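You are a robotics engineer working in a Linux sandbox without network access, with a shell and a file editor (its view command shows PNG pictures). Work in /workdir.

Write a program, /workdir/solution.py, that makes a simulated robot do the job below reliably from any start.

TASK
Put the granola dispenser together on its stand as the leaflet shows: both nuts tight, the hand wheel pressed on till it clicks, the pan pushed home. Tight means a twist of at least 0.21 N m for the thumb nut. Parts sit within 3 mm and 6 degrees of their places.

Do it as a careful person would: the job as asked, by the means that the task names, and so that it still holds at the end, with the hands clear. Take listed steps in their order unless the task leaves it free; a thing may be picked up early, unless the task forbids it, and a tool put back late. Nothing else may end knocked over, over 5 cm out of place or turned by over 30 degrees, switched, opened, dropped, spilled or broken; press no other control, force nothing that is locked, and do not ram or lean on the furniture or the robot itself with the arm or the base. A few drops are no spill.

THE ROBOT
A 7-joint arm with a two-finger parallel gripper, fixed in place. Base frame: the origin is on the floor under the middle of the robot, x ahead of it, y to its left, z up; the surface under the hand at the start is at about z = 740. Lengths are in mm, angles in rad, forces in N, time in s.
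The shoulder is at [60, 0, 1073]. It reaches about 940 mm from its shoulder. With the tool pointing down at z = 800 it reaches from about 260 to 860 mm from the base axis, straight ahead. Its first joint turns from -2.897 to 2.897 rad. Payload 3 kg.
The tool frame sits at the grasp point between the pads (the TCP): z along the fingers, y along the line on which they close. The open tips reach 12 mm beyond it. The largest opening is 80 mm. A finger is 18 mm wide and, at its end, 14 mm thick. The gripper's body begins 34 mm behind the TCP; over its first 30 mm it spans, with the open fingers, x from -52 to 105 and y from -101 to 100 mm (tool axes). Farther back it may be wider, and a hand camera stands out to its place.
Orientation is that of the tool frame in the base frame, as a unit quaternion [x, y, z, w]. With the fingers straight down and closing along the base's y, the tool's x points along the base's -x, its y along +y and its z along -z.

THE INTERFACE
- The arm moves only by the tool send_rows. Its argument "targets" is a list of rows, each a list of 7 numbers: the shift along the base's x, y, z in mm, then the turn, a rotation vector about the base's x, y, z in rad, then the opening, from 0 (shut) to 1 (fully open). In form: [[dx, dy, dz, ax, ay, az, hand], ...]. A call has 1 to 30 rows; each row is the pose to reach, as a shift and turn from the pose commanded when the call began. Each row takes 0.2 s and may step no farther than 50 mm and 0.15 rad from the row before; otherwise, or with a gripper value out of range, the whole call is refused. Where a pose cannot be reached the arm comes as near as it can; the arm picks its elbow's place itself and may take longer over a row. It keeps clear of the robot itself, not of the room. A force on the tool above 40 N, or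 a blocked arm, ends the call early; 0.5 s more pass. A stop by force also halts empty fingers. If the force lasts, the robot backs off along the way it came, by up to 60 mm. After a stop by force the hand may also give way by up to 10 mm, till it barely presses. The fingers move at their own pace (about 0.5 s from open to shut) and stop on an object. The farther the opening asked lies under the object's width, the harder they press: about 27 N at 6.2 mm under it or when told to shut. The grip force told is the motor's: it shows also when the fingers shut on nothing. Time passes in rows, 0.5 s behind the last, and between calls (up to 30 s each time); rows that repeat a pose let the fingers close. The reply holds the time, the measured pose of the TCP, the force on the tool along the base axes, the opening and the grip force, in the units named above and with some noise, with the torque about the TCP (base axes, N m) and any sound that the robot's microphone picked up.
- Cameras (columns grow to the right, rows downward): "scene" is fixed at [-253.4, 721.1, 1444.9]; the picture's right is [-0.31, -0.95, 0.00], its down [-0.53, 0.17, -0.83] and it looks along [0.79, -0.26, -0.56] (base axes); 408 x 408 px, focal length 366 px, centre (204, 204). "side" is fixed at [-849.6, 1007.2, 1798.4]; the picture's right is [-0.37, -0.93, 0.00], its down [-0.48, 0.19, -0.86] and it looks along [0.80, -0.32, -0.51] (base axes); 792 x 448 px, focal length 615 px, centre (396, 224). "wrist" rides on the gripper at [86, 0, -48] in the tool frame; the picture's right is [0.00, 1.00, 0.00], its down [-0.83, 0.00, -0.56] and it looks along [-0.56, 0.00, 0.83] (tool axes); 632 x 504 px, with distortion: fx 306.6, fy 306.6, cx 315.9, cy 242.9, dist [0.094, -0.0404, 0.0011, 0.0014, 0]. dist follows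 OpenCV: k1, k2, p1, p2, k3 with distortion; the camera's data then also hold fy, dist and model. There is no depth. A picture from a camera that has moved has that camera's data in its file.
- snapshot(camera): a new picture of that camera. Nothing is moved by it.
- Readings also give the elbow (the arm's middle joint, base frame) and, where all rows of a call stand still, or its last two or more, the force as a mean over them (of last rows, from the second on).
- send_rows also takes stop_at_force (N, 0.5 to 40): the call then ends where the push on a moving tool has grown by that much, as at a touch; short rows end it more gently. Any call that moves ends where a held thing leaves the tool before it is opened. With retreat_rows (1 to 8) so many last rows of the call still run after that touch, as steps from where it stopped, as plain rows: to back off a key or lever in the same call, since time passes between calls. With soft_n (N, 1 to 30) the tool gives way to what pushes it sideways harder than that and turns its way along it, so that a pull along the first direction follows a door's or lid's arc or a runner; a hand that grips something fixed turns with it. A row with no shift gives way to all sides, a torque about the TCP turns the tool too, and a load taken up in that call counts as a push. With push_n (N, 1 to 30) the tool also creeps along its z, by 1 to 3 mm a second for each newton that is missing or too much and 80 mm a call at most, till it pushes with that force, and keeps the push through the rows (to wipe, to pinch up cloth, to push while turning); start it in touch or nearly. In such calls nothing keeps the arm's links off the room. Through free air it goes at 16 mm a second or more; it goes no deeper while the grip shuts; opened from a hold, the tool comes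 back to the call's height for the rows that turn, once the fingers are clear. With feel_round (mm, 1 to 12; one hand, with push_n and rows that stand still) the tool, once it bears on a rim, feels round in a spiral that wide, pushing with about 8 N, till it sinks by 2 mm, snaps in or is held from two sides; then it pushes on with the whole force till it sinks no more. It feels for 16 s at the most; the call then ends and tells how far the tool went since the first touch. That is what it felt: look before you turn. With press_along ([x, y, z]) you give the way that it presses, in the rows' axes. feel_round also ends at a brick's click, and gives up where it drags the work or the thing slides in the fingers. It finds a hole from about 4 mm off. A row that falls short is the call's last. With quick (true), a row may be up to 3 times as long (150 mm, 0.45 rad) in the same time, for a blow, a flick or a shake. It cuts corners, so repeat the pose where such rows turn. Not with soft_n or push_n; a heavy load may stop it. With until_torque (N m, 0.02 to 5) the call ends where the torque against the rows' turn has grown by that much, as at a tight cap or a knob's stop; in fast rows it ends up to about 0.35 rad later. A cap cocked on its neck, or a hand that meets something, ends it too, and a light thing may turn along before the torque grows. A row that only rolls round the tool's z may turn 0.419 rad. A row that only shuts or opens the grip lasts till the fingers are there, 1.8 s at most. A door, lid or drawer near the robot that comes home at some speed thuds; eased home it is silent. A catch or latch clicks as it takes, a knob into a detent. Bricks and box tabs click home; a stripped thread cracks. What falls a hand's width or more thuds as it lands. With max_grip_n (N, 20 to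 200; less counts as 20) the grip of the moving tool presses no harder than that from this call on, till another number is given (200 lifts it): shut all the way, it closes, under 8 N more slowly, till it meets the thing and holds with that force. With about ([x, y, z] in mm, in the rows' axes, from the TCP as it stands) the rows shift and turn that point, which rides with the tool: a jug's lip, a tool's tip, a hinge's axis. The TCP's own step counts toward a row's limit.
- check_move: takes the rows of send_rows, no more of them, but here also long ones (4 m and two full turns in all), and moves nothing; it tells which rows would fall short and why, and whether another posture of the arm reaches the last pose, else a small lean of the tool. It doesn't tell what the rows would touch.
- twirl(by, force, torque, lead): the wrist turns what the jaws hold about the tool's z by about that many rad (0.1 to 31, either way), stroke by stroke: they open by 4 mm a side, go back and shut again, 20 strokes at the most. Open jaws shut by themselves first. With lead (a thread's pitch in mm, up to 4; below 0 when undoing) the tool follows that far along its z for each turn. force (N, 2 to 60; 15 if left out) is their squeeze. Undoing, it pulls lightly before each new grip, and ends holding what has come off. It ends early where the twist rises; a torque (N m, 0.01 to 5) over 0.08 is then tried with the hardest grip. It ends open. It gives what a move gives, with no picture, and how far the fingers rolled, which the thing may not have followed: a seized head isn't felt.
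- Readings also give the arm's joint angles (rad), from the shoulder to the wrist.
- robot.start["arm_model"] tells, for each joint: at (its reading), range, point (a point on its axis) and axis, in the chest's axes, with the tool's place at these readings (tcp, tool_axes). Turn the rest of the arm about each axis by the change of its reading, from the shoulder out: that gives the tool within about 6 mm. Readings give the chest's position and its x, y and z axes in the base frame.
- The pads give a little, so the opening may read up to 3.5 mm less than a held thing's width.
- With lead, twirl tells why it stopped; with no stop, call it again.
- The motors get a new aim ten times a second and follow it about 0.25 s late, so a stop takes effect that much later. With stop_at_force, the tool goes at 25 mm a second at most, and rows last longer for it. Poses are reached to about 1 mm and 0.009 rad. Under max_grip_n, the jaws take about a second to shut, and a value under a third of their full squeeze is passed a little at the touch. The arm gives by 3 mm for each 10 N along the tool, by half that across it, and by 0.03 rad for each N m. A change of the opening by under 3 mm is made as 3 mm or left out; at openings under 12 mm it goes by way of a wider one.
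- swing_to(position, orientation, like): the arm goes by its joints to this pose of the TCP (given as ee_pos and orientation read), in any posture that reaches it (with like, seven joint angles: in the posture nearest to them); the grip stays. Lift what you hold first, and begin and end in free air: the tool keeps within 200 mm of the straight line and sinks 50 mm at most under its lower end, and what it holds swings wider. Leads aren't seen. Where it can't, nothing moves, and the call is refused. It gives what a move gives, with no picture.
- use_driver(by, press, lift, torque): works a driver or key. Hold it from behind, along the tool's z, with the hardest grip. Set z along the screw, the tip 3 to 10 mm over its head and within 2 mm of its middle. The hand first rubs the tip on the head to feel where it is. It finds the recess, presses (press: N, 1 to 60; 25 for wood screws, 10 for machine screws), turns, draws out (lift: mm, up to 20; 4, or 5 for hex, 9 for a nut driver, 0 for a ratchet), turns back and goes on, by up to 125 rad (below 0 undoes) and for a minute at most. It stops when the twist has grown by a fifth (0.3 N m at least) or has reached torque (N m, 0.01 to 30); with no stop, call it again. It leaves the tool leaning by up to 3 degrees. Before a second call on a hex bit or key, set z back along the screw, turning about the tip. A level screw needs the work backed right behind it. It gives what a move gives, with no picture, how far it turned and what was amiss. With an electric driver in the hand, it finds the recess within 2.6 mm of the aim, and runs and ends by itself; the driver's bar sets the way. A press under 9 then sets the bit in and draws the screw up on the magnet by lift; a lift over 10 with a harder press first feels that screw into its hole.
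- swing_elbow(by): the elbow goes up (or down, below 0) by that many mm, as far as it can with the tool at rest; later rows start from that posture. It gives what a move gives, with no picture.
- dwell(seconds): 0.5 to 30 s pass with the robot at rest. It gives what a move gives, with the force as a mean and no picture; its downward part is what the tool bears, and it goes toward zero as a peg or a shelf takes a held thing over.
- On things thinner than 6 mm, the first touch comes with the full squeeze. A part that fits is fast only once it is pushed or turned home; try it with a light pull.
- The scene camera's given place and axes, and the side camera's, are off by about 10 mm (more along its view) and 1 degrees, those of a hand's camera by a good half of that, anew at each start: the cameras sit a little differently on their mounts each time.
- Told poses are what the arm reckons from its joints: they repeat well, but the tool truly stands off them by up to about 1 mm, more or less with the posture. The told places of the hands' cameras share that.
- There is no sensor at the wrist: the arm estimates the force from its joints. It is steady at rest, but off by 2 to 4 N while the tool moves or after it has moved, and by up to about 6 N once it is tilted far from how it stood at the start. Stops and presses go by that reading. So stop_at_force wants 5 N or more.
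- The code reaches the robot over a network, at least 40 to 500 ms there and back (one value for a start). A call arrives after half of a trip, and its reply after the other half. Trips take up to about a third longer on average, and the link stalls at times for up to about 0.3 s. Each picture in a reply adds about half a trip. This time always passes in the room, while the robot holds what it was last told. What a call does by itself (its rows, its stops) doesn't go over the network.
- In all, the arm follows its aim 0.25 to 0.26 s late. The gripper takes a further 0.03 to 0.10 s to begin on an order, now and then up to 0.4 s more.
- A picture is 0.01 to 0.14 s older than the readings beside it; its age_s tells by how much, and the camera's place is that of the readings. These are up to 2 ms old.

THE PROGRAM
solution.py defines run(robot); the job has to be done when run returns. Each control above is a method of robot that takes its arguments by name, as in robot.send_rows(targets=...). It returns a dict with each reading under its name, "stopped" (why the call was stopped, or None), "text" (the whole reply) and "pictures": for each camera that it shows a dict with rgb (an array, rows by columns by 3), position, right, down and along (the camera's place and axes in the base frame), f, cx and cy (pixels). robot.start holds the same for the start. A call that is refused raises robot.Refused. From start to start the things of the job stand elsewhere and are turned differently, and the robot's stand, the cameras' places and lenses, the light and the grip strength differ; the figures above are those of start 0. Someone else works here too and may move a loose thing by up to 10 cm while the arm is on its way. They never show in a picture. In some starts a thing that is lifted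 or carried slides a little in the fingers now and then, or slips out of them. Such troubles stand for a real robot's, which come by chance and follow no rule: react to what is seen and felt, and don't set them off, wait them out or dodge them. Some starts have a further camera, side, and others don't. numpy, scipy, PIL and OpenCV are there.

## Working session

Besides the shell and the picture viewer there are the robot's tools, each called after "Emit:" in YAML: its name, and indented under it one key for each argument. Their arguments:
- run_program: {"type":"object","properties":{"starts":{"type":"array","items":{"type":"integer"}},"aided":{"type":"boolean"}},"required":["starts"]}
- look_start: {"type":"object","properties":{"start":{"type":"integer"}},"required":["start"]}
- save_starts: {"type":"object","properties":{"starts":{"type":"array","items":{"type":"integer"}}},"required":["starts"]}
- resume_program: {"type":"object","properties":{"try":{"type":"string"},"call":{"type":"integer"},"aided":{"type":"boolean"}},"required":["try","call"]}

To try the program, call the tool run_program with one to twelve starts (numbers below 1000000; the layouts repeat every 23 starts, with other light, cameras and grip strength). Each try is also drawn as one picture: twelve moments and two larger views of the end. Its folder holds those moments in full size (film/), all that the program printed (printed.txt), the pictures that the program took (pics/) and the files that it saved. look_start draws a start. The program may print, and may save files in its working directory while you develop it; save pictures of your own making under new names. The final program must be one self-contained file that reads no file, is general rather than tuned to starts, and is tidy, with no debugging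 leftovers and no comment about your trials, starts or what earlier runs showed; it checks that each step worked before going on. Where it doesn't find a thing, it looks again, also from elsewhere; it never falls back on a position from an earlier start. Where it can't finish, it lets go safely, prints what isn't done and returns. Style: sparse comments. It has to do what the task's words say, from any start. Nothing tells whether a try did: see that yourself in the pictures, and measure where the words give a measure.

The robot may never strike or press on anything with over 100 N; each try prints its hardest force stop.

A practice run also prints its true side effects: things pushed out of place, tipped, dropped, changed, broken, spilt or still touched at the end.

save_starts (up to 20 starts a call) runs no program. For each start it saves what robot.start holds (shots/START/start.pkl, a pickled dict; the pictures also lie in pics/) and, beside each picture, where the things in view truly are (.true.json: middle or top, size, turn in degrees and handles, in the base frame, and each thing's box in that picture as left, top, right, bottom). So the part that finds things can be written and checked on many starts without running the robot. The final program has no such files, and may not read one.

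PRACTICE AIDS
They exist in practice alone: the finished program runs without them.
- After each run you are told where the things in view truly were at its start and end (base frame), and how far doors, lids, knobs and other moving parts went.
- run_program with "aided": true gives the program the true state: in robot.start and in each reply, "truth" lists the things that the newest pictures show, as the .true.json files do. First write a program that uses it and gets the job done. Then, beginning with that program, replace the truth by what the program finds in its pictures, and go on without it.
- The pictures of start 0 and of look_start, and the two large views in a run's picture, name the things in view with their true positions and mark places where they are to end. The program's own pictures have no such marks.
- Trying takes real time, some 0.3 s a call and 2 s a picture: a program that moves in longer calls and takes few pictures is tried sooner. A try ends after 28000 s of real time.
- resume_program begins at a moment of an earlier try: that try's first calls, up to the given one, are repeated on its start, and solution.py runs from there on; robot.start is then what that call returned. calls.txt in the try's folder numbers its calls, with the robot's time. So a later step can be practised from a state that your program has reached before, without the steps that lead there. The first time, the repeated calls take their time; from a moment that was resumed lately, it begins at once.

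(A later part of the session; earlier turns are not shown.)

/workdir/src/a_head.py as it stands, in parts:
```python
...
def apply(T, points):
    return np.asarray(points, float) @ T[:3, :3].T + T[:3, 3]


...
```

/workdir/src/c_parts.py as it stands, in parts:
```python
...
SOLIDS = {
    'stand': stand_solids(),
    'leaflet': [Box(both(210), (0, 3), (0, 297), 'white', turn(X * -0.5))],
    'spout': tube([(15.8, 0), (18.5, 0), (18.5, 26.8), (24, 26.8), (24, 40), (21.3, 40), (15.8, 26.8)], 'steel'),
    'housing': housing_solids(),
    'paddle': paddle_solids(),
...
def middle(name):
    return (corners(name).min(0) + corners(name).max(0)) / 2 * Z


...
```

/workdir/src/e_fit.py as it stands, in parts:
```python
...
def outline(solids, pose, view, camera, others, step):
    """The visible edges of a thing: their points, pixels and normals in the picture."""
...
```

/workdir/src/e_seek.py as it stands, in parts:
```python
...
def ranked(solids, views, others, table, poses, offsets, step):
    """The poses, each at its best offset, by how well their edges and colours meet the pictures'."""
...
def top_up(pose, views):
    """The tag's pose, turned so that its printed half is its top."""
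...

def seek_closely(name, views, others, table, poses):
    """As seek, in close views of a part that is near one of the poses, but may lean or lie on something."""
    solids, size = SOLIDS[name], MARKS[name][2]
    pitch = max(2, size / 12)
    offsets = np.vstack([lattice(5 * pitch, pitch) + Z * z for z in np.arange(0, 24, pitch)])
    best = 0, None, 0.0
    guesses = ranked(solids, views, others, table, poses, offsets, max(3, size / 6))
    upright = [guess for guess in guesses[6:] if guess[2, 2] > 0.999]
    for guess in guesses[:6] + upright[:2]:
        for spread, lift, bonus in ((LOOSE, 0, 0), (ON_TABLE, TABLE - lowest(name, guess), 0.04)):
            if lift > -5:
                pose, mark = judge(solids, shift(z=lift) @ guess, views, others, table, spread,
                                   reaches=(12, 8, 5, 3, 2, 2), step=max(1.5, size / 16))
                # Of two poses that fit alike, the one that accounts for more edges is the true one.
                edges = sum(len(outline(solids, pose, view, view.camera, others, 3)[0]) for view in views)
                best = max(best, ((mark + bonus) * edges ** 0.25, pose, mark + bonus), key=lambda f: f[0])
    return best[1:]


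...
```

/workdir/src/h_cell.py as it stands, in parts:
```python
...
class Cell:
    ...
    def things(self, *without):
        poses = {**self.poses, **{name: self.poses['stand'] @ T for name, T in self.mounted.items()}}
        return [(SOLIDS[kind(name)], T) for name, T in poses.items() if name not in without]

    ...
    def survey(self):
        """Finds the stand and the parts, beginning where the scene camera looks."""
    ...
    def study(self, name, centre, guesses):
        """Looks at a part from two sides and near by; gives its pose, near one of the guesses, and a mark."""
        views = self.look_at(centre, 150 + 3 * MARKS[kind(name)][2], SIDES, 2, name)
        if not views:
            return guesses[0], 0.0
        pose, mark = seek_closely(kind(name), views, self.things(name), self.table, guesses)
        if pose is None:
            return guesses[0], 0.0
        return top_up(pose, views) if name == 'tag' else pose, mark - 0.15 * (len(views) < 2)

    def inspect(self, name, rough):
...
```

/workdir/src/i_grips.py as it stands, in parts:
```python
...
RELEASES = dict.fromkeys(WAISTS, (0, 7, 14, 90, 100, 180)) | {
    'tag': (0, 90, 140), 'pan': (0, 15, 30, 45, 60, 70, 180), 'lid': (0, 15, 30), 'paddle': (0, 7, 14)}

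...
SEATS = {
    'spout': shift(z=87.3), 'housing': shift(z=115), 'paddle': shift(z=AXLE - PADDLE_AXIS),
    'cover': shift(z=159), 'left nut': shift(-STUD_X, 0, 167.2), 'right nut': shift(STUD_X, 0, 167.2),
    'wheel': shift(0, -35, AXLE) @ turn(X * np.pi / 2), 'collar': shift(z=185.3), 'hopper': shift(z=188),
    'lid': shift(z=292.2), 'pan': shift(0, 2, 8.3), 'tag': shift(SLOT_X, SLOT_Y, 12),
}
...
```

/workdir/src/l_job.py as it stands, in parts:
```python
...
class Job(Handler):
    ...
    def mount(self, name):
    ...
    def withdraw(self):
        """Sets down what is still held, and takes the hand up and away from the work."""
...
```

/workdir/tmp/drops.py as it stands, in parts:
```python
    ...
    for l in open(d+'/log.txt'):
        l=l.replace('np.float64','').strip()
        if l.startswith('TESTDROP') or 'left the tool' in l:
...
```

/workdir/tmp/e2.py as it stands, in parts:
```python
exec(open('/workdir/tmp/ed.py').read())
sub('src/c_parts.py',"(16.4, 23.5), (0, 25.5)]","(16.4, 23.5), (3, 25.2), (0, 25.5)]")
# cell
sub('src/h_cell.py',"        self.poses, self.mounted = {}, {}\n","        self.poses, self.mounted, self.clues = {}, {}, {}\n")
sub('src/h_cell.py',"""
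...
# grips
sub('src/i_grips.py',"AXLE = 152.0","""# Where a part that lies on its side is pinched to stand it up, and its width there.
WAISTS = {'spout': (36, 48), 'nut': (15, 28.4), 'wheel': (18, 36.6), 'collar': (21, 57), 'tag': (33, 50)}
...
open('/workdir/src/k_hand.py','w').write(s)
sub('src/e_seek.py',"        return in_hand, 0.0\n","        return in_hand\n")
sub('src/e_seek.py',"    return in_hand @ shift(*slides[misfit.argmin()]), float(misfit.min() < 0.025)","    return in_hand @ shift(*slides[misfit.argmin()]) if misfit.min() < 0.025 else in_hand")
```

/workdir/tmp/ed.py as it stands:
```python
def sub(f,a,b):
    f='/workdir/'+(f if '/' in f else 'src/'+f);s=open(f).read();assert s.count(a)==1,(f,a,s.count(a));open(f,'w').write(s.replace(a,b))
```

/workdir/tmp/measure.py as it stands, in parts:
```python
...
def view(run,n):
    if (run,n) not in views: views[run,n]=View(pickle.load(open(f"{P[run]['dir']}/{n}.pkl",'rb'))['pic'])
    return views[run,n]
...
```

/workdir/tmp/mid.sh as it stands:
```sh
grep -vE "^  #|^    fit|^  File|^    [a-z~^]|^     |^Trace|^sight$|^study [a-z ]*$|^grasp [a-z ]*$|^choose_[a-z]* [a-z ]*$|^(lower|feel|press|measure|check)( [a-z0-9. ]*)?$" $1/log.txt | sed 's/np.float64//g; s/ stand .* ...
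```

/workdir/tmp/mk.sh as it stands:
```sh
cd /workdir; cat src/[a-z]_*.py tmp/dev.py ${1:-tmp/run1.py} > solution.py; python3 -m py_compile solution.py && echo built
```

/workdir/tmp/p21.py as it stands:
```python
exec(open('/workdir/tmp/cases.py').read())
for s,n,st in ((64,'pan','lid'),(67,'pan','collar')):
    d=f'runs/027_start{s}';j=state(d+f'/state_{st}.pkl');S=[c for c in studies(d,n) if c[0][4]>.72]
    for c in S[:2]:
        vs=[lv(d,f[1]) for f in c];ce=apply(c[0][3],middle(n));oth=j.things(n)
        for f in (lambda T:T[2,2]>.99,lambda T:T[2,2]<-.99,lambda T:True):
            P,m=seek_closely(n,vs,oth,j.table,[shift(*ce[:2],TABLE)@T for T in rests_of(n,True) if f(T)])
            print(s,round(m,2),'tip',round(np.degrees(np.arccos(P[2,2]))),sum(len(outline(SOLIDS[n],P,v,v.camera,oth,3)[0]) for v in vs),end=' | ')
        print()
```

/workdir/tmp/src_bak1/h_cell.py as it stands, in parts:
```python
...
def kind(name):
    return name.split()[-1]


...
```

```bash
cd /workdir && cat tmp/ed.py && cat > tmp/e3.py <<'E'
exec(open('/workdir/tmp/ed.py').read())
sub('e_seek.py','''def seek_closely(name, views, others, table, poses):
''','''def exposed(solids, pose, views, others):
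    """The length of a thing's visible edges in the pictures."""
    return sum(len(np.unique(outline(solids, pose, view, view.camera, others, 1)[1] // 2, axis=0)) for view in views)


def seek_closely(name, views, others, table, poses):
''')
sub('e_seek.py','''    best = 0, None, 0.0
    guesses = ranked(solids, views, others, table, poses, offsets, max(3, size / 6))
''','''    guesses, fits = ranked(solids, views, others, table, poses, offsets, max(3, size / 6)), []
''')
sub('e_seek.py','''                # Of two poses that fit alike, the one that accounts for more edges is the true one.
                edges = sum(len(outline(solids, pose, view, view.camera, others, 3)[0]) for view in views)
                best = max(best, ((mark + bonus) * edges ** 0.25, pose, mark + bonus), key=lambda f: f[0])
    return best[1:]
''','''                fits.append((pose, mark + bonus))
    # The true pose accounts for the most edges. The pan's inner ones, which tell its top, are faint.
    power = 0.9 if name == 'pan' else 0.5
    best = max(fits, key=lambda f: f[1] * exposed(solids, f[0], views, others) ** power)[0]
    return best, max(mark for pose, mark in fits if np.linalg.norm(apply(pose - best, middle(name))) < 4)
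''')
sub('h_cell.py','''        pose, mark = seek_closely(kind(name), views, self.things(name), self.table, guesses)
        if pose is None:
            return guesses[0], 0.0
        return top_up(pose, views) if name == 'tag' else pose, mark - 0.15 * (len(views) < 2)
''','''        solids, others = SOLIDS[kind(name)], self.things(name)
        pose, mark = seek_closely(kind(name), views, others, self.table, guesses)
        hidden = 1 - exposed(solids, pose, views, others) / (exposed(solids, pose, views, []) + 1)
        doubt = 0.15 * (len(views) < 2) + max(0, hidden - 0.4) * (name not in self.mounted)
        return top_up(pose, views) if name == 'tag' else pose, mark - doubt
''')
sub('i_grips.py',"(0, 15, 30, 45, 60, 70, 180)","(0, 15, 30, 45, 60, 180)")
E
python3 tmp/e3.py
cat > src/m_run.py <<'E'


def run(robot):
    job, todo = Job(robot), list(SEATS)
    try:
        job.survey()
        while todo:
            job.mount(todo[0])
            todo.pop(0)
        print('The dispenser is put together.')
    except Failed as error:
        print(f"Stopped at the {todo[0]}: {error}. Not done: {', '.join(todo)}.")
    finally:
        job.withdraw()
E
bash tmp/mk.sh; python3 tmp/p21.py; grep -n "STATE\|RAISED" runs/026_start56/log.txt runs/026_start58/log.txt runs/026_start54/log.txt | cut -c1-150 | head -50
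```

```text
def sub(f,a,b):
    f='/workdir/'+(f if '/' in f else 'src/'+f);s=open(f).read();assert s.count(a)==1,(f,a,s.count(a));open(f,'w').write(s.replace(a,b))
built
64 0.68 tip 0 950 | 64 0.76 tip 178 847 | 64 0.76 tip 0 950 | 
64 0.59 tip 0 950 | 64 0.85 tip 179 796 | 64 0.85 tip 0 950 | 
67 0.81 tip 14 348 | 67 0.81 tip 175 307 | 67 0.79 tip 14 350 | 
67 0.88 tip 0 803 | 67 0.89 tip 180 829 | 67 0.89 tip 0 803 | 
runs/026_start56/log.txt:35:STATE survey call 17
runs/026_start56/log.txt:50:insert RAISED Slipped('it slipped out of the fingers')
runs/026_start56/log.txt:169:STATE spout call 99
runs/026_start56/log.txt:208:STATE housing call 120
runs/026_start56/log.txt:245:STATE paddle call 139
runs/026_start56/log.txt:261:insert RAISED Slipped('it slipped out of the fingers')
runs/026_start56/log.txt:319:relocate RAISED Failed('it was not found')
runs/026_start56/log.txt:320:pick RAISED Failed('it was not found')
runs/026_start56/log.txt:386:relocate RAISED Failed('it was not found')
runs/026_start56/log.txt:387:pick RAISED Failed('it was not found')
runs/026_start56/log.txt:447:relocate RAISED Failed('it was not found')
runs/026_start56/log.txt:448:pick RAISED Failed('it was not found')
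runs/026_start56/log.txt:501:relocate RAISED Failed('it was not found')
runs/026_start56/log.txt:502:pick RAISED Failed('it was not found')
runs/026_start56/log.txt:564:relocate RAISED Failed('it was not found')
runs/026_start56/log.txt:565:pick RAISED Failed('it was not found')
runs/026_start56/log.txt:629:relocate RAISED Failed('it was not found')
runs/026_start56/log.txt:630:pick RAISED Failed('it was not found')
runs/026_start56/log.txt:682:relocate RAISED Failed('it was not found')
runs/026_start56/log.txt:683:pick RAISED Failed('it was not found')
runs/026_start58/log.txt:34:STATE survey call 16
runs/026_start58/log.txt:71:STATE spout call 35
runs/026_start58/log.txt:112:STATE housing call 56
runs/026_start58/log.txt:149:STATE paddle call 75
runs/026_start58/log.txt:165:insert RAISED Slipped('it slipped out of the fingers')
runs/026_start58/log.txt:238:relocate RAISED Failed('it was not found')
runs/026_start58/log.txt:239:pick RAISED Failed('it was not found')
runs/026_start58/log.txt:298:relocate RAISED Failed('it was not found')
runs/026_start58/log.txt:299:pick RAISED Failed('it was not found')
runs/026_start58/log.txt:356:relocate RAISED Failed('it was not found')
runs/026_start58/log.txt:357:pick RAISED Failed('it was not found')
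runs/026_start58/log.txt:423:relocate RAISED Failed('it was not found')
runs/026_start58/log.txt:424:pick RAISED Failed('it was not found')
runs/026_start58/log.txt:490:pick RAISED Failed('no grip within reach')
runs/026_start58/log.txt:526:relocate RAISED Failed('it was not found')
runs/026_start58/log.txt:527:pick RAISED Failed('it was not found')
runs/026_start58/log.txt:563:relocate RAISED Failed('it was not found')
runs/026_start58/log.txt:564:pick RAISED Failed('it was not found')
runs/026_start54/log.txt:32:STATE survey call 14
runs/026_start54/log.txt:69:STATE spout call 33
runs/026_start54/log.txt:107:STATE housing call 53
runs/026_start54/log.txt:144:STATE paddle call 72
runs/026_start54/log.txt:181:STATE cover call 91
runs/026_start54/log.txt:303:STATE leftnut call 171
runs/026_start54/log.txt:433:STATE rightnut call 257
runs/026_start54/log.txt:471:STATE wheel call 277
runs/026_start54/log.txt:508:STATE collar call 296
runs/026_start54/log.txt:546:STATE hopper call 315
runs/026_start54/log.txt:586:STATE lid call 337
runs/026_start54/log.txt:652:STATE pan call 379
```

Emit:
run_program:
  starts: [56,58,54,69,70,71,72,73,74,75]

```text
start 56: the program ran to its end; ended at 2026 s after 684 calls; force stops 1, the hardest at 49 N; side effects: granola hopper on the floor; picture: runs/028_start56/film.png
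truly, at the start (base frame, mm): steel spout middle [430.0, 314.0, 760.0], turned -54.0 degrees; wheel housing middle [339.0, 548.0, 762.0], turned -30.0 degrees; housing cover middle [374.0, 675.0, 760.0], turned -48.0 degrees; paddle wheel middle [536.0, 543.0, 761.0], turned -39.0 degrees; sealing collar middle [566.0, 257.0, 751.0], turned -75.0 degrees; clear hopper middle [769.0, 290.0, 799.0], turned -43.0 degrees; hopper lid middle [917.0, 231.0, 756.0], turned -55.0 degrees; spill pan middle [475.0, 714.0, 748.0], turned 47.0 degrees; granola name tag middle [651.0, 596.0, 764.0], turned -55.0 degrees; thumb nut middle [773.0, 88.0, 747.0], turned -22.0 degrees; thumb nut middle [844.0, 104.0, 747.0], turned -18.0 degrees; black hand wheel middle [619.0, 151.0, 753.0], turned -11.0 degrees
truly, at the end (base frame, mm): steel spout middle [639.0, 400.0, 847.0], turned -99.0 degrees; wheel housing middle [641.0, 399.0, 877.0], turned -45.0 degrees; housing cover middle [640.0, 399.0, 919.0], turned -46.0 degrees; paddle wheel middle [635.0, 392.0, 892.0], turned -45.0 degrees; sealing collar middle [767.0, 453.0, 751.0], turned -136.0 degrees; clear hopper middle [1192.0, 275.0, 48.0], turned -40.0 degrees; hopper lid middle [994.0, 374.0, 756.0], turned 30.0 degrees; spill pan middle [634.0, 394.0, 756.0], turned -45.0 degrees; granola name tag middle [534.0, 418.0, 772.0], turned -45.0 degrees; thumb nut middle [685.0, 354.0, 915.0], turned 146.0 degrees; thumb nut middle [595.0, 445.0, 915.0], turned 141.0 degrees; black hand wheel middle [607.0, 365.0, 892.0], turned -45.0 degrees
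done

start 58: the program ran to its end; ended at 1148 s after 516 calls; force stops 0; side effects: none; picture: runs/028_start58/film.png
truly, at the start (base frame, mm): steel spout middle [485.0, 331.0, 760.0], turned -68.0 degrees; wheel housing middle [340.0, 546.0, 762.0], turned -70.0 degrees; housing cover middle [379.0, 663.0, 760.0], turned -46.0 degrees; paddle wheel middle [504.0, 554.0, 761.0], turned -62.0 degrees; sealing collar middle [598.0, 181.0, 751.0], turned -35.0 degrees; clear hopper middle [830.0, 313.0, 799.0], turned -46.0 degrees; hopper lid middle [898.0, 174.0, 756.0], turned -46.0 degrees; spill pan middle [464.0, 724.0, 748.0], turned 51.0 degrees; granola name tag middle [560.0, 623.0, 764.0], turned -55.0 degrees; thumb nut middle [802.0, 117.0, 747.0], turned -38.0 degrees; thumb nut middle [736.0, 59.0, 747.0], turned -23.0 degrees; black hand wheel middle [643.0, 113.0, 753.0], turned -35.0 degrees
truly, at the end (base frame, mm): steel spout middle [640.0, 400.0, 847.0], turned -112.0 degrees; wheel housing middle [639.0, 400.0, 877.0], turned -46.0 degrees; housing cover middle [641.0, 399.0, 919.0], turned -45.0 degrees; paddle wheel middle [633.0, 394.0, 892.0], turned -45.0 degrees; sealing collar middle [640.0, 398.0, 937.0], turned -20.0 degrees; clear hopper middle [640.0, 399.0, 984.0], turned 45.0 degrees; hopper lid middle [639.0, 399.0, 1048.0], turned -31.0 degrees; spill pan middle [634.0, 394.0, 756.0], turned -45.0 degrees; granola name tag middle [534.0, 419.0, 772.0], turned -45.0 degrees; thumb nut middle [595.0, 445.0, 915.0], turned 111.0 degrees; thumb nut middle [685.0, 354.0, 915.0], turned -123.0 degrees; black hand wheel middle [606.0, 366.0, 892.0], turned -45.0 degrees
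done

start 54: the program ran to its end; ended at 889 s after 417 calls; force stops 0; side effects: none; picture: runs/028_start54/film.png
truly, at the start (base frame, mm): steel spout middle [447.0, 386.0, 760.0], turned -16.0 degrees; wheel housing middle [296.0, 446.0, 762.0], turned -16.0 degrees; housing cover middle [415.0, 638.0, 760.0], turned -47.0 degrees; paddle wheel middle [485.0, 542.0, 761.0], turned -41.0 degrees; sealing collar middle [610.0, 203.0, 751.0], turned -46.0 degrees; clear hopper middle [775.0, 291.0, 799.0], turned -49.0 degrees; hopper lid middle [905.0, 205.0, 756.0], turned -71.0 degrees; spill pan middle [491.0, 702.0, 748.0], turned 39.0 degrees; granola name tag middle [640.0, 616.0, 764.0], turned -32.0 degrees; thumb nut middle [709.0, 99.0, 747.0], turned -41.0 degrees; thumb nut middle [783.0, 74.0, 747.0], turned -37.0 degrees; black hand wheel middle [692.0, 174.0, 753.0], turned -73.0 degrees
truly, at the end (base frame, mm): steel spout middle [640.0, 400.0, 847.0], turned -61.0 degrees; wheel housing middle [640.0, 401.0, 877.0], turned -45.0 degrees; housing cover middle [640.0, 399.0, 919.0], turned -45.0 degrees; paddle wheel middle [633.0, 393.0, 892.0], turned -44.0 degrees; sealing collar middle [640.0, 400.0, 937.0], turned -31.0 degrees; clear hopper middle [640.0, 400.0, 984.0], turned -30.0 degrees; hopper lid middle [640.0, 399.0, 1048.0], turned 64.0 degrees; spill pan middle [634.0, 394.0, 756.0], turned -45.0 degrees; granola name tag middle [533.0, 418.0, 772.0], turned -45.0 degrees; thumb nut middle [685.0, 354.0, 915.0], turned 111.0 degrees; thumb nut middle [595.0, 445.0, 915.0], turned 138.0 degrees; black hand wheel middle [606.0, 365.0, 892.0], turned -44.0 degrees
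done

start 69: the program ran to its end; ended at 4638 s after 1139 calls; force stops 0; side effects: none; picture: runs/028_start69/film.png
truly, at the start (base frame, mm): steel spout middle [435.0, 398.0, 760.0], turned -26.0 degrees; wheel housing middle [292.0, 566.0, 762.0], turned -76.0 degrees; housing cover middle [421.0, 611.0, 760.0], turned -34.0 degrees; paddle wheel middle [531.0, 539.0, 761.0], turned -32.0 degrees; sealing collar middle [629.0, 232.0, 751.0], turned -15.0 degrees; clear hopper middle [782.0, 278.0, 799.0], turned -37.0 degrees; hopper lid middle [887.0, 162.0, 756.0], turned -46.0 degrees; spill pan middle [474.0, 717.0, 748.0], turned 51.0 degrees; granola name tag middle [610.0, 590.0, 764.0], turned -32.0 degrees; thumb nut middle [703.0, 83.0, 747.0], turned -28.0 degrees; thumb nut middle [766.0, 72.0, 747.0], turned -66.0 degrees; black hand wheel middle [635.0, 108.0, 753.0], turned -43.0 degrees
truly, at the end (base frame, mm): steel spout middle [640.0, 399.0, 847.0], turned -71.0 degrees; wheel housing middle [640.0, 400.0, 877.0], turned -45.0 degrees; housing cover middle [639.0, 400.0, 919.0], turned -45.0 degrees; paddle wheel middle [647.0, 408.0, 892.0], turned 135.0 degrees; sealing collar middle [629.0, 232.0, 751.0], turned -15.0 degrees; clear hopper middle [782.0, 278.0, 799.0], turned -37.0 degrees; hopper lid middle [887.0, 162.0, 756.0], turned -46.0 degrees; spill pan middle [474.0, 717.0, 748.0], turned 51.0 degrees; granola name tag middle [610.0, 590.0, 764.0], turned -32.0 degrees; thumb nut middle [595.0, 445.0, 915.0], turned 137.0 degrees; thumb nut middle [685.0, 354.0, 915.0], turned 96.0 degrees; black hand wheel middle [625.0, 424.0, 761.0], turned -46.0 degrees
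truly, parts that move: corn flakes knob turns from 0 (shut) to 360 (open) degrees: 0 at the start, 0 to 0 on the way, 0 at the end
failed ['right nut'] Failed('no grip within reach')

start 70: the program ran to its end; ended at 1812 s after 749 calls; force stops 0; side effects: none; picture: runs/028_start70/film.png
truly, at the start (base frame, mm): steel spout middle [459.0, 342.0, 760.0], turned -49.0 degrees; wheel housing middle [305.0, 485.0, 762.0], turned -54.0 degrees; housing cover middle [356.0, 621.0, 760.0], turned -30.0 degrees; paddle wheel middle [490.0, 542.0, 761.0], turned -65.0 degrees; sealing collar middle [625.0, 163.0, 751.0], turned -60.0 degrees; clear hopper middle [830.0, 411.0, 799.0], turned -75.0 degrees; hopper lid middle [923.0, 215.0, 756.0], turned -76.0 degrees; spill pan middle [506.0, 698.0, 748.0], turned 45.0 degrees; granola name tag middle [620.0, 575.0, 764.0], turned -26.0 degrees; thumb nut middle [725.0, 45.0, 747.0], turned -54.0 degrees; thumb nut middle [808.0, 121.0, 747.0], turned -21.0 degrees; black hand wheel middle [671.0, 100.0, 753.0], turned -68.0 degrees
truly, at the end (base frame, mm): steel spout middle [640.0, 400.0, 847.0], turned -150.0 degrees; wheel housing middle [640.0, 400.0, 877.0], turned -45.0 degrees; housing cover middle [640.0, 400.0, 919.0], turned -45.0 degrees; paddle wheel middle [634.0, 394.0, 892.0], turned -46.0 degrees; sealing collar middle [640.0, 400.0, 937.0], turned -45.0 degrees; clear hopper middle [640.0, 400.0, 984.0], turned -88.0 degrees; hopper lid middle [640.0, 402.0, 1048.0], turned 40.0 degrees; spill pan middle [634.0, 394.0, 756.0], turned -45.0 degrees; granola name tag middle [533.0, 419.0, 772.0], turned -45.0 degrees; thumb nut middle [685.0, 354.0, 915.0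], turned 62.0 degrees; thumb nut middle [595.0, 445.0, 915.0], turned 129.0 degrees; black hand wheel middle [606.0, 366.0, 892.0], turned 134.0 degrees
done

start 71: the program ran to its end; ended at 1007 s after 434 calls; force stops 0; side effects: none; picture: runs/028_start71/film.png
truly, at the start (base frame, mm): steel spout middle [433.0, 429.0, 760.0], turned -48.0 degrees; wheel housing middle [327.0, 537.0, 762.0], turned -51.0 degrees; housing cover middle [397.0, 633.0, 760.0], turned -45.0 degrees; paddle wheel middle [488.0, 540.0, 761.0], turned -31.0 degrees; sealing collar middle [533.0, 183.0, 751.0], turned -8.0 degrees; clear hopper middle [817.0, 342.0, 799.0], turned -16.0 degrees; hopper lid middle [913.0, 217.0, 756.0], turned -32.0 degrees; spill pan middle [476.0, 719.0, 748.0], turned 58.0 degrees; granola name tag middle [566.0, 615.0, 764.0], turned -73.0 degrees; thumb nut middle [702.0, 83.0, 747.0], turned -66.0 degrees; thumb nut middle [838.0, 115.0, 747.0], turned -46.0 degrees; black hand wheel middle [695.0, 228.0, 753.0], turned -82.0 degrees
truly, at the end (base frame, mm): steel spout middle [639.0, 400.0, 847.0], turned -91.0 degrees; wheel housing middle [640.0, 399.0, 877.0], turned -45.0 degrees; housing cover middle [640.0, 400.0, 919.0], turned -45.0 degrees; paddle wheel middle [633.0, 393.0, 892.0], turned -45.0 degrees; sealing collar middle [640.0, 400.0, 937.0], turned 6.0 degrees; clear hopper middle [640.0, 400.0, 984.0], turned 75.0 degrees; hopper lid middle [639.0, 400.0, 1048.0], turned 89.0 degrees; spill pan middle [634.0, 394.0, 756.0], turned -45.0 degrees; granola name tag middle [533.0, 418.0, 772.0], turned -45.0 degrees; thumb nut middle [685.0, 354.0, 915.0], turned 107.0 degrees; thumb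 nut middle [595.0, 445.0, 915.0], turned 108.0 degrees; black hand wheel middle [606.0, 366.0, 892.0], turned -45.0 degrees
done

start 72: the program ran to its end; ended at 6789 s after 1597 calls; force stops 0; side effects: none; picture: runs/028_start72/film.png
truly, at the start (base frame, mm): steel spout middle [428.0, 416.0, 760.0], turned -54.0 degrees; wheel housing middle [336.0, 573.0, 762.0], turned -57.0 degrees; housing cover middle [406.0, 640.0, 760.0], turned -45.0 degrees; paddle wheel middle [516.0, 534.0, 761.0], turned -28.0 degrees; sealing collar middle [591.0, 272.0, 751.0], turned -36.0 degrees; clear hopper middle [785.0, 292.0, 799.0], turned -58.0 degrees; hopper lid middle [910.0, 175.0, 756.0], turned -41.0 degrees; spill pan middle [487.0, 689.0, 748.0], turned 43.0 degrees; granola name tag middle [594.0, 592.0, 764.0], turned -33.0 degrees; thumb nut middle [659.0, 137.0, 747.0], turned -65.0 degrees; thumb nut middle [759.0, 82.0, 747.0], turned -44.0 degrees; black hand wheel middle [735.0, 164.0, 753.0], turned -32.0 degrees
truly, at the end (base frame, mm): steel spout middle [640.0, 400.0, 847.0], turned -99.0 degrees; wheel housing middle [641.0, 400.0, 877.0], turned -45.0 degrees; housing cover middle [640.0, 400.0, 919.0], turned -45.0 degrees; paddle wheel middle [649.0, 407.0, 892.0], turned 134.0 degrees; sealing collar middle [591.0, 272.0, 751.0], turned -36.0 degrees; clear hopper middle [785.0, 292.0, 799.0], turned -58.0 degrees; hopper lid middle [910.0, 175.0, 756.0], turned -41.0 degrees; spill pan middle [487.0, 689.0, 748.0], turned 43.0 degrees; granola name tag middle [594.0, 592.0, 764.0], turned -33.0 degrees; thumb nut middle [595.0, 445.0, 915.0], turned 33.0 degrees; thumb nut middle [685.0, 354.0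, 915.0], turned 139.0 degrees; black hand wheel middle [181.0, -42.0, 64.0], turned -62.0 degrees
truly, parts that move: corn flakes knob turns from 0 (shut) to 360 (open) degrees: 0 at the start, 0 to 0 on the way, 0 at the end
failed ['right nut'] Failed('no grip within reach')

start 73: the program ran to its end; ended at 930 s after 495 calls; force stops 0; side effects: none; picture: runs/028_start73/film.png
truly, at the start (base frame, mm): steel spout middle [387.0, 418.0, 760.0], turned -27.0 degrees; wheel housing middle [335.0, 546.0, 762.0], turned -42.0 degrees; housing cover middle [413.0, 618.0, 760.0], turned -37.0 degrees; paddle wheel middle [516.0, 542.0, 761.0], turned -40.0 degrees; sealing collar middle [684.0, 230.0, 751.0], turned -46.0 degrees; clear hopper middle [778.0, 300.0, 799.0], turned -49.0 degrees; hopper lid middle [900.0, 237.0, 756.0], turned -50.0 degrees; spill pan middle [483.0, 698.0, 748.0], turned 51.0 degrees; granola name tag middle [598.0, 598.0, 764.0], turned -71.0 degrees; thumb nut middle [657.0, 87.0, 747.0], turned -71.0 degrees; thumb nut middle [814.0, 111.0, 747.0], turned -38.0 degrees; black hand wheel middle [691.0, 142.0, 753.0], turned -44.0 degrees
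truly, at the end (base frame, mm): steel spout middle [640.0, 400.0, 847.0], turned -72.0 degrees; wheel housing middle [640.0, 400.0, 877.0], turned -45.0 degrees; housing cover middle [640.0, 400.0, 919.0], turned -45.0 degrees; paddle wheel middle [634.0, 393.0, 892.0], turned -45.0 degrees; sealing collar middle [640.0, 401.0, 937.0], turned -90.0 degrees; clear hopper middle [640.0, 401.0, 984.0], turned -30.0 degrees; hopper lid middle [639.0, 401.0, 1048.0], turned -33.0 degrees; spill pan middle [634.0, 394.0, 756.0], turned -45.0 degrees; granola name tag middle [533.0, 419.0, 772.0], turned -45.0 degrees; thumb nut middle [685.0, 354.0, 915.0], turned 79.0 degrees; thumb nut middle [595.0, 445.0, 915.0], turned 120.0 degrees; black hand wheel middle [607.0, 366.0, 892.0], turned -45.0 degrees
done

start 74: the program ran to its end; ended at 899 s after 414 calls; force stops 0; side effects: none; picture: runs/028_start74/film.png
truly, at the start (base frame, mm): steel spout middle [448.0, 407.0, 760.0], turned -21.0 degrees; wheel housing middle [280.0, 550.0, 762.0], turned -9.0 degrees; housing cover middle [383.0, 639.0, 760.0], turned -59.0 degrees; paddle wheel middle [511.0, 538.0, 761.0], turned -40.0 degrees; sealing collar middle [630.0, 234.0, 751.0], turned -18.0 degrees; clear hopper middle [779.0, 274.0, 799.0], turned -35.0 degrees; hopper lid middle [895.0, 195.0, 756.0], turned -54.0 degrees; spill pan middle [486.0, 704.0, 748.0], turned 44.0 degrees; granola name tag middle [635.0, 572.0, 764.0], turned -34.0 degrees; thumb nut middle [681.0, 54.0, 747.0], turned -10.0 degrees; thumb nut middle [850.0, 88.0, 747.0], turned -34.0 degrees; black hand wheel middle [660.0, 156.0, 753.0], turned -62.0 degrees
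truly, at the end (base frame, mm): steel spout middle [640.0, 400.0, 847.0], turned -66.0 degrees; wheel housing middle [640.0, 399.0, 877.0], turned -45.0 degrees; housing cover middle [641.0, 399.0, 919.0], turned -45.0 degrees; paddle wheel middle [634.0, 392.0, 892.0], turned -44.0 degrees; sealing collar middle [642.0, 400.0, 937.0], turned -18.0 degrees; clear hopper middle [642.0, 399.0, 984.0], turned -15.0 degrees; hopper lid middle [642.0, 399.0, 1048.0], turned -39.0 degrees; spill pan middle [634.0, 394.0, 756.0], turned -45.0 degrees; granola name tag middle [534.0, 419.0, 772.0], turned -45.0 degrees; thumb nut middle [685.0, 354.0, 915.0], turned 173.0 degrees; thumb nut middle [595.0, 445.0, 915.0], turned 141.0 degrees; black hand wheel middle [607.0, 364.0, 892.0], turned -44.0 degrees
done

start 75: the program ran to its end; ended at 1138 s after 519 calls; force stops 0; side effects: none; picture: runs/028_start75/film.png
truly, at the start (base frame, mm): steel spout middle [560.0, 102.0, 760.0], turned -61.0 degrees; wheel housing middle [611.0, 345.0, 762.0], turned -117.0 degrees; housing cover middle [732.0, 358.0, 760.0], turned -93.0 degrees; paddle wheel middle [735.0, 232.0, 761.0], turned -89.0 degrees; sealing collar middle [513.0, -53.0, 751.0], turned -56.0 degrees; clear hopper middle [867.0, -159.0, 799.0], turned -80.0 degrees; hopper lid middle [797.0, -316.0, 756.0], turned -81.0 degrees; spill pan middle [832.0, 395.0, 748.0], turned 0.0 degrees; granola name tag middle [841.0, 242.0, 764.0], turned -87.0 degrees; thumb nut middle [514.0, -246.0, 747.0], turned -81.0 degrees; thumb nut middle [523.0, -319.0, 747.0], turned -65.0 degrees; black hand wheel middle [631.0, -201.0, 753.0], turned -125.0 degrees
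truly, at the end (base frame, mm): steel spout middle [735.0, 30.0, 847.0], turned -31.0 degrees; wheel housing middle [735.0, 29.0, 877.0], turned -90.0 degrees; housing cover middle [735.0, 30.0, 919.0], turned -89.0 degrees; paddle wheel middle [726.0, 29.0, 892.0], turned -89.0 degrees; sealing collar middle [736.0, 30.0, 937.0], turned -58.0 degrees; clear hopper middle [735.0, 29.0, 984.0], turned 0.0 degrees; hopper lid middle [735.0, 29.0, 1048.0], turned -50.0 degrees; spill pan middle [727.0, 30.0, 756.0], turned -90.0 degrees; granola name tag middle [673.0, 119.0, 772.0], turned -90.0 degrees; thumb nut middle [735.0, 94.0, 915.0], turned 81.0 degrees; thumb nut middle [735.0, -34.0, 915.0], turned 91.0 degrees; black hand wheel middle [687.0, 28.0, 892.0], turned -89.0 degrees
done
```

```bash
cd /workdir; for s in 69 72; do echo == $s; bash tmp/mid.sh runs/028_start$s | sed -n '/STATE housing/,/STATE paddle/p' | head -70; done
```

```text
== 69
STATE housing call 71
pick paddle
grasp -> (True, 't0/a0 w47.4')
insert 2.0
sight -> in hand -0.5 -0.3 -0.8 / 0.2 -0.1 -0.2
sight -> in hand -0.5 -0.3 -0.8 / 0.2 -0.1 -0.3
lower -> ((0.19), '-0.2 0.5 0.2 / 0.1 -0.0 0.2')
measure -> ((0.61), '-0.7 0.5 0.0 / -0.7 -1.2 0.6')
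check -> True
STATE paddle call 92
== 72
STATE housing call 56
pick paddle
grasp -> (True, 't0/a0 w47.4')
insert 2.0
sight -> in hand -0.7 -1.0 0.6 / -0.2 -0.3 -0.0
sight -> in hand -0.6 -1.0 0.6 / -0.3 -0.3 0.2
lower -> ((-0.13), '-0.2 -0.0 -0.1 / -0.0 -0.0 0.0')
measure -> ((0.54), '1.4 1.3 0.7 / -0.2 -1.0 -0.3')
study -> ((0.58), 'tip', 12, '638.7 404.3 871.1 / 4.9 11.0 -44.6')
check -> True
STATE paddle call 81
```

```bash
cd /workdir && grep -n "STATE\|RAISED\|heard\|NOTE" runs/028_start56/log.txt | cut -c1-260
```

```text
35:STATE survey call 17
72:STATE spout call 36
134:STATE housing call 71
172:STATE paddle call 91
215:STATE cover call 114
339:STATE leftnut call 196
464:STATE rightnut call 281
491:  #297 send_16 {'stop_at_force': 6} t723 p[603.8, 361.1, 891.8] F[-4.7, 0.1, 2.1] T[-0.54, 0.1, -0.37] o36.0 g36.6 heard: snap stopped in row 16: FORCE
502:STATE wheel call 301
539:STATE collar call 320
577:STATE hopper call 339
619:STATE lid call 361
650:  #384 send_30  t959 p[430.7, 337.3, 914.7] F[-0.4, 0.1, 1.1] T[-0.01, 0.04, -0.2] o0.0 g28.9 heard: thud stopped in row 18: the held thing left the tool
651:insert RAISED Slipped('it slipped out of the fingers')
653:NOTE recover Slipped('it slipped out of the fingers') pan
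714:STATE pan call 421
808:insert RAISED Failed('it does not go in')
810:NOTE recover Failed('it does not go in') tag
812:  #474 send_26  t1173 p[550.0, 97.1, 919.1] F[0.4, 0.5, 0.0] T[0.16, 0.16, -0.19] o0.0 g28.6 heard: thud stopped in row 17: the held thing left the tool
813:set_down RAISED Slipped('it slipped out of the fingers')
814:recover RAISED Slipped('it slipped out of the fingers')
816:NOTE recover Slipped('it slipped out of the fingers') tag
820:  #476 swing  t1185 p[563.5, 513.1, 1045.6] F[-0.6, -0.1, 0.3] T[0.21, -0.01, -0.15] o0.0 g28.2 heard: thud, thud, thud, thud
1184:STATE tag call 683
```

```bash
cd /workdir && sed -n '715,830p' runs/028_start56/log.txt | sed 's/np.float64//g' | cut -c1-210
```

```text
pick tag
choose_draw tag
choose_draw -> (inf, None)
grasp tag tag
  #422 send_3  t1072 p[562.0, 322.8, 800.7] F[-0.7, 0.9, 0.4] T[-0.01, 0.06, -0.4] o19.8 g0.0 
  #423 send_30  t1081 p[569.9, 546.5, 974.3] F[-0.7, 0.7, 1.2] T[-0.05, -0.08, -0.21] o19.8 g0.0 
  #424 send_5  t1083 p[624.3, 602.4, 838.4] F[-1.2, -0.2, 1.3] T[0.03, -0.14, -0.04] o19.8 g0.1 
    fit117 asm q0.82 d 0.7 -0.3 -0.4 / 0.0 0.0 0.3
    fit118 asm q0.67 d -1.4 1.5 -0.1 / 0.0 0.0 0.3
  #427 send_3  t1086 p[624.5, 603.9, 833.4] F[-1.0, 0.1, 0.2] T[-0.05, -0.06, -0.06] o19.8 g0.1 
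  #428 send_5 {'stop_at_force': 8} t1088 p[631.5, 606.0, 810.0] F[-1.8, 0.3, 1.3] T[0.0, -0.13, -0.19] o19.8 g0.1 
  #429 send_13 {'stop_at_force': 7} t1091 p[639.8, 608.7, 781.2] F[-0.8, -0.7, 1.1] T[0.19, -0.13, -0.14] o19.8 g0.0 
  #430 send_3  t1093 p[639.5, 609.2, 782.9] F[-1.9, -0.8, 2.5] T[0.11, -0.13, -0.24] o3.3 g37.2 
grasp -> (True, 't5/a16 w4')
  #431 send_4  t1094 p[639.5, 609.6, 795.3] F[-1.1, 1.0, -0.6] T[0.03, -0.16, -0.38] o3.3 g37.1 
  #432 send_6  t1096 p[639.8, 609.1, 840.1] F[-1.2, 0.1, 0.0] T[0.18, -0.01, -0.31] o3.3 g37.1 
insert 2.0
  #433 send_15  t1100 p[521.7, 430.1, 832.7] F[-0.3, 0.2, -0.2] T[0.0, 0.16, -0.25] o3.3 g37.2 
sight
    fit119 asm q0.65 d 0.8 -1.1 -0.8 / 0.0 0.0 0.1
sight -> in hand 4.0 0.0 -7.2 / 0.0 0.0 0.0 stand 639.6 398.4 738.8 / 0.0 0.1 -45.1
  #436 send_3  t1103 p[519.2, 431.3, 814.4] F[-0.4, -0.6, 0.0] T[0.19, 0.0, -0.24] o3.3 g37.2 
sight
    fit120 asm q0.73 d 0.5 -0.3 -0.6 / 0.0 0.0 -0.0
sight -> in hand 4.0 0.0 -7.2 / 0.0 0.0 0.0 stand 639.8 397.9 738.3 / 0.0 0.1 -45.1
lower 11.5
  #438 send_2  t1105 p[518.7, 431.3, 809.4] F[0.2, -1.2, 0.6] T[0.22, -0.01, -0.29] o3.3 g36.9 
  #439 send_14 {'stop_at_force': 6} t1108 p[518.7, 431.4, 802.5] F[-1.0, 0.0, 1.6] T[0.21, -0.19, -0.25] o3.3 g37.1 stopped in row 9: FORCE
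  #440 send_10 {'stop_at_force': 6} t1109 p[519.6, 431.6, 802.6] F[-1.1, -0.4, 0.9] T[0.24, -0.25, -0.29] o3.3 g37.2 stopped in row 3: FORCE
lower -> ((8.05023930443383), '0.3 0.9 8.1 / 0.4 -0.1 0.1')
press 15
  #441 send_25 {'stop_at_force': 15} t1112 p[519.2, 430.9, 802.4] F[-0.4, -0.2, 1.7] T[0.32, -0.11, -0.24] o3.3 g37.6 stopped in row 10: FORCE
  #442 send_1  t1113 p[519.3, 430.8, 802.4] F[-0.5, -0.7, 0.5] T[0.31, -0.12, -0.25] o3.3 g36.9 
press -> 7.747971412634314
  #443 send_2  t1115 p[518.1, 431.4, 811.5] F[-0.7, 0.5, -0.2] T[0.26, -0.21, -0.31] o3.3 g37.5 
sight
    fit121 asm q0.70 d 0.1 0.0 -0.1 / -0.0 -0.0 -0.0
sight -> in hand 4.0 0.0 -7.2 / 0.0 0.0 0.0 stand 639.9 397.8 738.2 / 0.0 0.0 -45.2
lower 11.5
  #445 send_1  t1116 p[519.1, 431.3, 809.6] F[-1.2, 0.1, 0.2] T[0.24, -0.2, -0.23] o3.3 g37.0 
  #446 send_14 {'stop_at_force': 6} t1119 p[518.8, 431.2, 802.4] F[-1.6, 0.2, 2.5] T[0.22, -0.12, -0.18] o3.3 g37.2 stopped in row 8: FORCE
  #447 send_10 {'stop_at_force': 6} t1120 p[518.7, 431.7, 802.8] F[-1.7, 0.3, 1.6] T[0.31, -0.06, -0.25] o3.3 g36.8 stopped in row 4: FORCE
lower -> ((8.521398824313636), '-0.1 -0.3 8.5 / -0.0 -0.5 -0.4')
feel
  #448 send_2 {'push_n': 7, 'feel_round': 3} t1128 p[518.8, 428.3, 802.3] F[1.3, 1.6, 0.3] T[0.11, -0.11, -0.32] o3.3 g36.5 the tool went since the first touch: [-0.1, -3.3, -0.2] stopped in row 2: it sank and 
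feel -> ((7.957742428034507), '2.2 -1.1 8.0 / 1.7 -0.3 -0.1')
press 15
  #449 send_25 {'stop_at_force': 15} t1131 p[519.5, 430.9, 802.3] F[-1.4, -1.5, 1.9] T[0.2, -0.15, -0.27] o3.3 g37.8 stopped in row 10: FORCE
  #450 send_1  t1132 p[518.6, 431.8, 802.5] F[0.4, -1.4, 0.4] T[0.3, -0.12, -0.25] o3.3 g37.5 
press -> 7.799125060058465
  #451 send_2  t1133 p[518.7, 431.5, 811.9] F[-1.2, -0.2, 0.1] T[0.08, -0.25, -0.25] o3.3 g37.0 
sight
    fit122 asm q0.69 d 0.1 -0.1 -0.3 / -0.0 -0.0 0.0
sight -> in hand 4.6 0.0 -7.8 / 0.0 0.0 0.0 stand 639.9 397.7 737.8 / 0.0 0.0 -45.2
lower 11.5
  #453 send_1  t1135 p[518.8, 431.6, 809.3] F[-1.0, -0.3, -0.2] T[0.07, -0.26, -0.22] o3.3 g37.3 
  #454 send_14 {'stop_at_force': 6} t1138 p[518.5, 431.7, 802.5] F[0.9, -1.2, -0.2] T[0.05, -0.02, -0.14] o3.3 g37.1 stopped in row 9: FORCE
  #455 send_10 {'stop_at_force': 6} t1139 p[518.8, 431.8, 802.4] F[0.6, -0.4, 0.3] T[-0.08, 0.0, -0.15] o3.3 g36.5 stopped in row 3: FORCE
lower -> ((7.624606588407794), '-0.1 -0.1 7.6 / -0.3 0.1 -0.1')
press 15
  #456 send_24 {'stop_at_force': 15} t1142 p[519.0, 431.6, 802.2] F[0.3, -0.5, -0.1] T[0.03, 0.05, -0.14] o3.3 g36.7 stopped in row 11: FORCE
  #457 send_1  t1144 p[518.2, 431.5, 802.3] F[0.1, 0.3, -0.9] T[0.03, -0.06, -0.12] o3.3 g37.5 
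press -> 7.339024231583338
  #458 send_2  t1145 p[518.3, 431.4, 812.2] F[-0.5, -0.7, -1.4] T[0.09, -0.03, -0.17] o3.3 g36.7 
sight
    fit123 asm q0.68 d 0.2 0.0 -0.2 / -0.0 -0.0 0.0
sight -> in hand 4.6 0.0 -7.8 / 0.0 0.0 0.0 stand 640.1 397.6 737.6 / -0.0 0.0 -45.1
lower 11.5
  #460 send_2  t1147 p[519.3, 431.3, 809.4] F[-0.8, -0.5, 0.7] T[0.12, 0.0, -0.12] o3.3 g36.3 
  #461 send_14 {'stop_at_force': 6} t1150 p[518.7, 431.5, 802.3] F[0.2, -0.3, 1.2] T[0.16, 0.06, -0.11] o3.3 g36.9 stopped in row 9: FORCE
  #462 send_10 {'stop_at_force': 6} t1151 p[519.2, 431.5, 802.3] F[-1.3, -0.9, 0.9] T[0.21, -0.01, -0.09] o3.3 g37.0 stopped in row 3: FORCE
lower -> ((7.746791693795338), '0.2 -0.1 7.7 / -0.3 0.1 -0.1')
press 15
  #463 send_25 {'stop_at_force': 15} t1154 p[519.2, 431.4, 802.2] F[-0.8, -1.0, 1.1] T[0.24, 0.04, -0.12] o3.3 g36.9 stopped in row 11: FORCE
  #464 send_1  t1155 p[518.1, 432.2, 802.4] F[-0.5, -0.2, 0.2] T[0.23, 0.06, -0.09] o3.3 g37.4 
press -> 7.6140378280164285
  #465 send_2  t1156 p[518.6, 431.5, 811.9] F[-0.6, 0.1, -0.3] T[0.1, 0.02, 0.0] o3.3 g37.1 
sight
    fit124 asm q0.70 d 0.2 -0.1 0.0 / -0.0 -0.0 0.0
sight -> in hand 4.6 0.0 -7.8 / 0.0 0.0 0.0 stand 640.1 397.4 737.7 / -0.0 0.0 -45.1
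lower 11.5
  #467 send_1  t1158 p[518.4, 431.8, 809.0] F[-1.2, -0.2, 0.6] T[0.06, 0.06, 0.02] o3.3 g36.9 
  #468 send_14 {'stop_at_force': 6} t1161 p[518.6, 431.3, 802.3] F[-1.1, -0.4, 1.5] T[0.04, 0.03, 0.0] o3.3 g37.8 stopped in row 9: FORCE
  #469 send_10 {'stop_at_force': 6} t1162 p[519.1, 431.3, 802.4] F[-1.6, -0.4, 1.3] T[0.04, -0.06, -0.02] o3.3 g36.9 stopped in row 4: FORCE
lower -> ((7.812043016079187), '-0.0 0.0 7.8 / -0.1 0.2 -0.1')
press 15
  #470 send_25 {'stop_at_force': 15} t1165 p[519.1, 431.7, 802.4] F[-1.4, -0.9, 1.2] T[0.13, 0.06, -0.05] o3.3 g37.3 stopped in row 10: FORCE
  #471 send_1  t1166 p[518.4, 431.3, 802.5] F[-0.5, 0.1, 0.4] T[0.07, 0.05, -0.13] o3.3 g36.7 
press -> 7.812022967203447
  #472 send_2  t1168 p[518.7, 431.4, 811.5] F[-0.2, -0.6, 0.2] T[0.09, -0.09, -0.16] o3.3 g36.7 
sight
    fit125 asm q0.70 d 0.1 0.1 -0.1 / -0.0 -0.0 -0.0
sight -> in hand 4.6 0.0 -7.8 / 0.0 0.0 0.0 stand 640.3 397.4 737.6 / -0.0 0.0 -45.1
insert RAISED Failed('it does not go in')
recover
NOTE recover Failed('it does not go in') tag
set_down
  #474 send_26  t1173 p[550.0, 97.1, 919.1] F[0.4, 0.5, 0.0] T[0.16, 0.16, -0.19] o0.0 g28.6 heard: thud stopped in row 17: the held thing left the tool
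set_down RAISED Slipped('it slipped out of the fingers')
recover RAISED Slipped('it slipped out of the fingers')
recover
NOTE recover Slipped('it slipped out of the fingers') tag
pick tag
relocate tag
  #475 send_21  t1179 p[563.7, 512.4, 1045.1] F[-0.7, -0.7, 0.3] T[0.09, 0.1, -0.26] o0.0 g28.5 
  #476 swing  t1185 p[563.5, 513.1, 1045.6] F[-0.6, -0.1, 0.3] T[0.21, -0.01, -0.15] o0.0 g28.2 heard: thud, thud, thud, thud
    seek block 0.80 657.7 600.4 740.0 / 0.0 0.0 125.6
study tag
  #478 send_13  t1191 p[604.3, 589.4, 890.2] F[-1.3, 0.4, -0.2] T[0.04, -0.1, -0.15] o0.0 g29.3 
  #480 send_12  t1195 p[602.6, 571.5, 897.4] F[-0.2, -0.6, 1.0] T[0.11, -0.03, -0.24] o0.0 g28.9 
    fit126 tag q0.25 d 8.2 17.8 11.4 / 75.7 -38.6 -43.8
    fit127 tag q0.25 d 8.2 17.8 11.4 / 75.7 -38.6 -43.8
study -> ((0.25), 'tip', 98, '633.9 594.7 756.7 / 51.6 102.2 89.3')
    seek tag 0.00 None
  #482 send_21  t1207 p[489.7, 77.6, 1043.8] F[-0.2, -0.1, 0.6] T[0.13, 0.08, -0.09] o0.0 g28.5 
  #483 swing  t1209 p[489.2, 78.1, 1044.9] F[-1.2, -1.0, -0.2] T[0.13, 0.13, -0.16] o0.0 g28.5 
```

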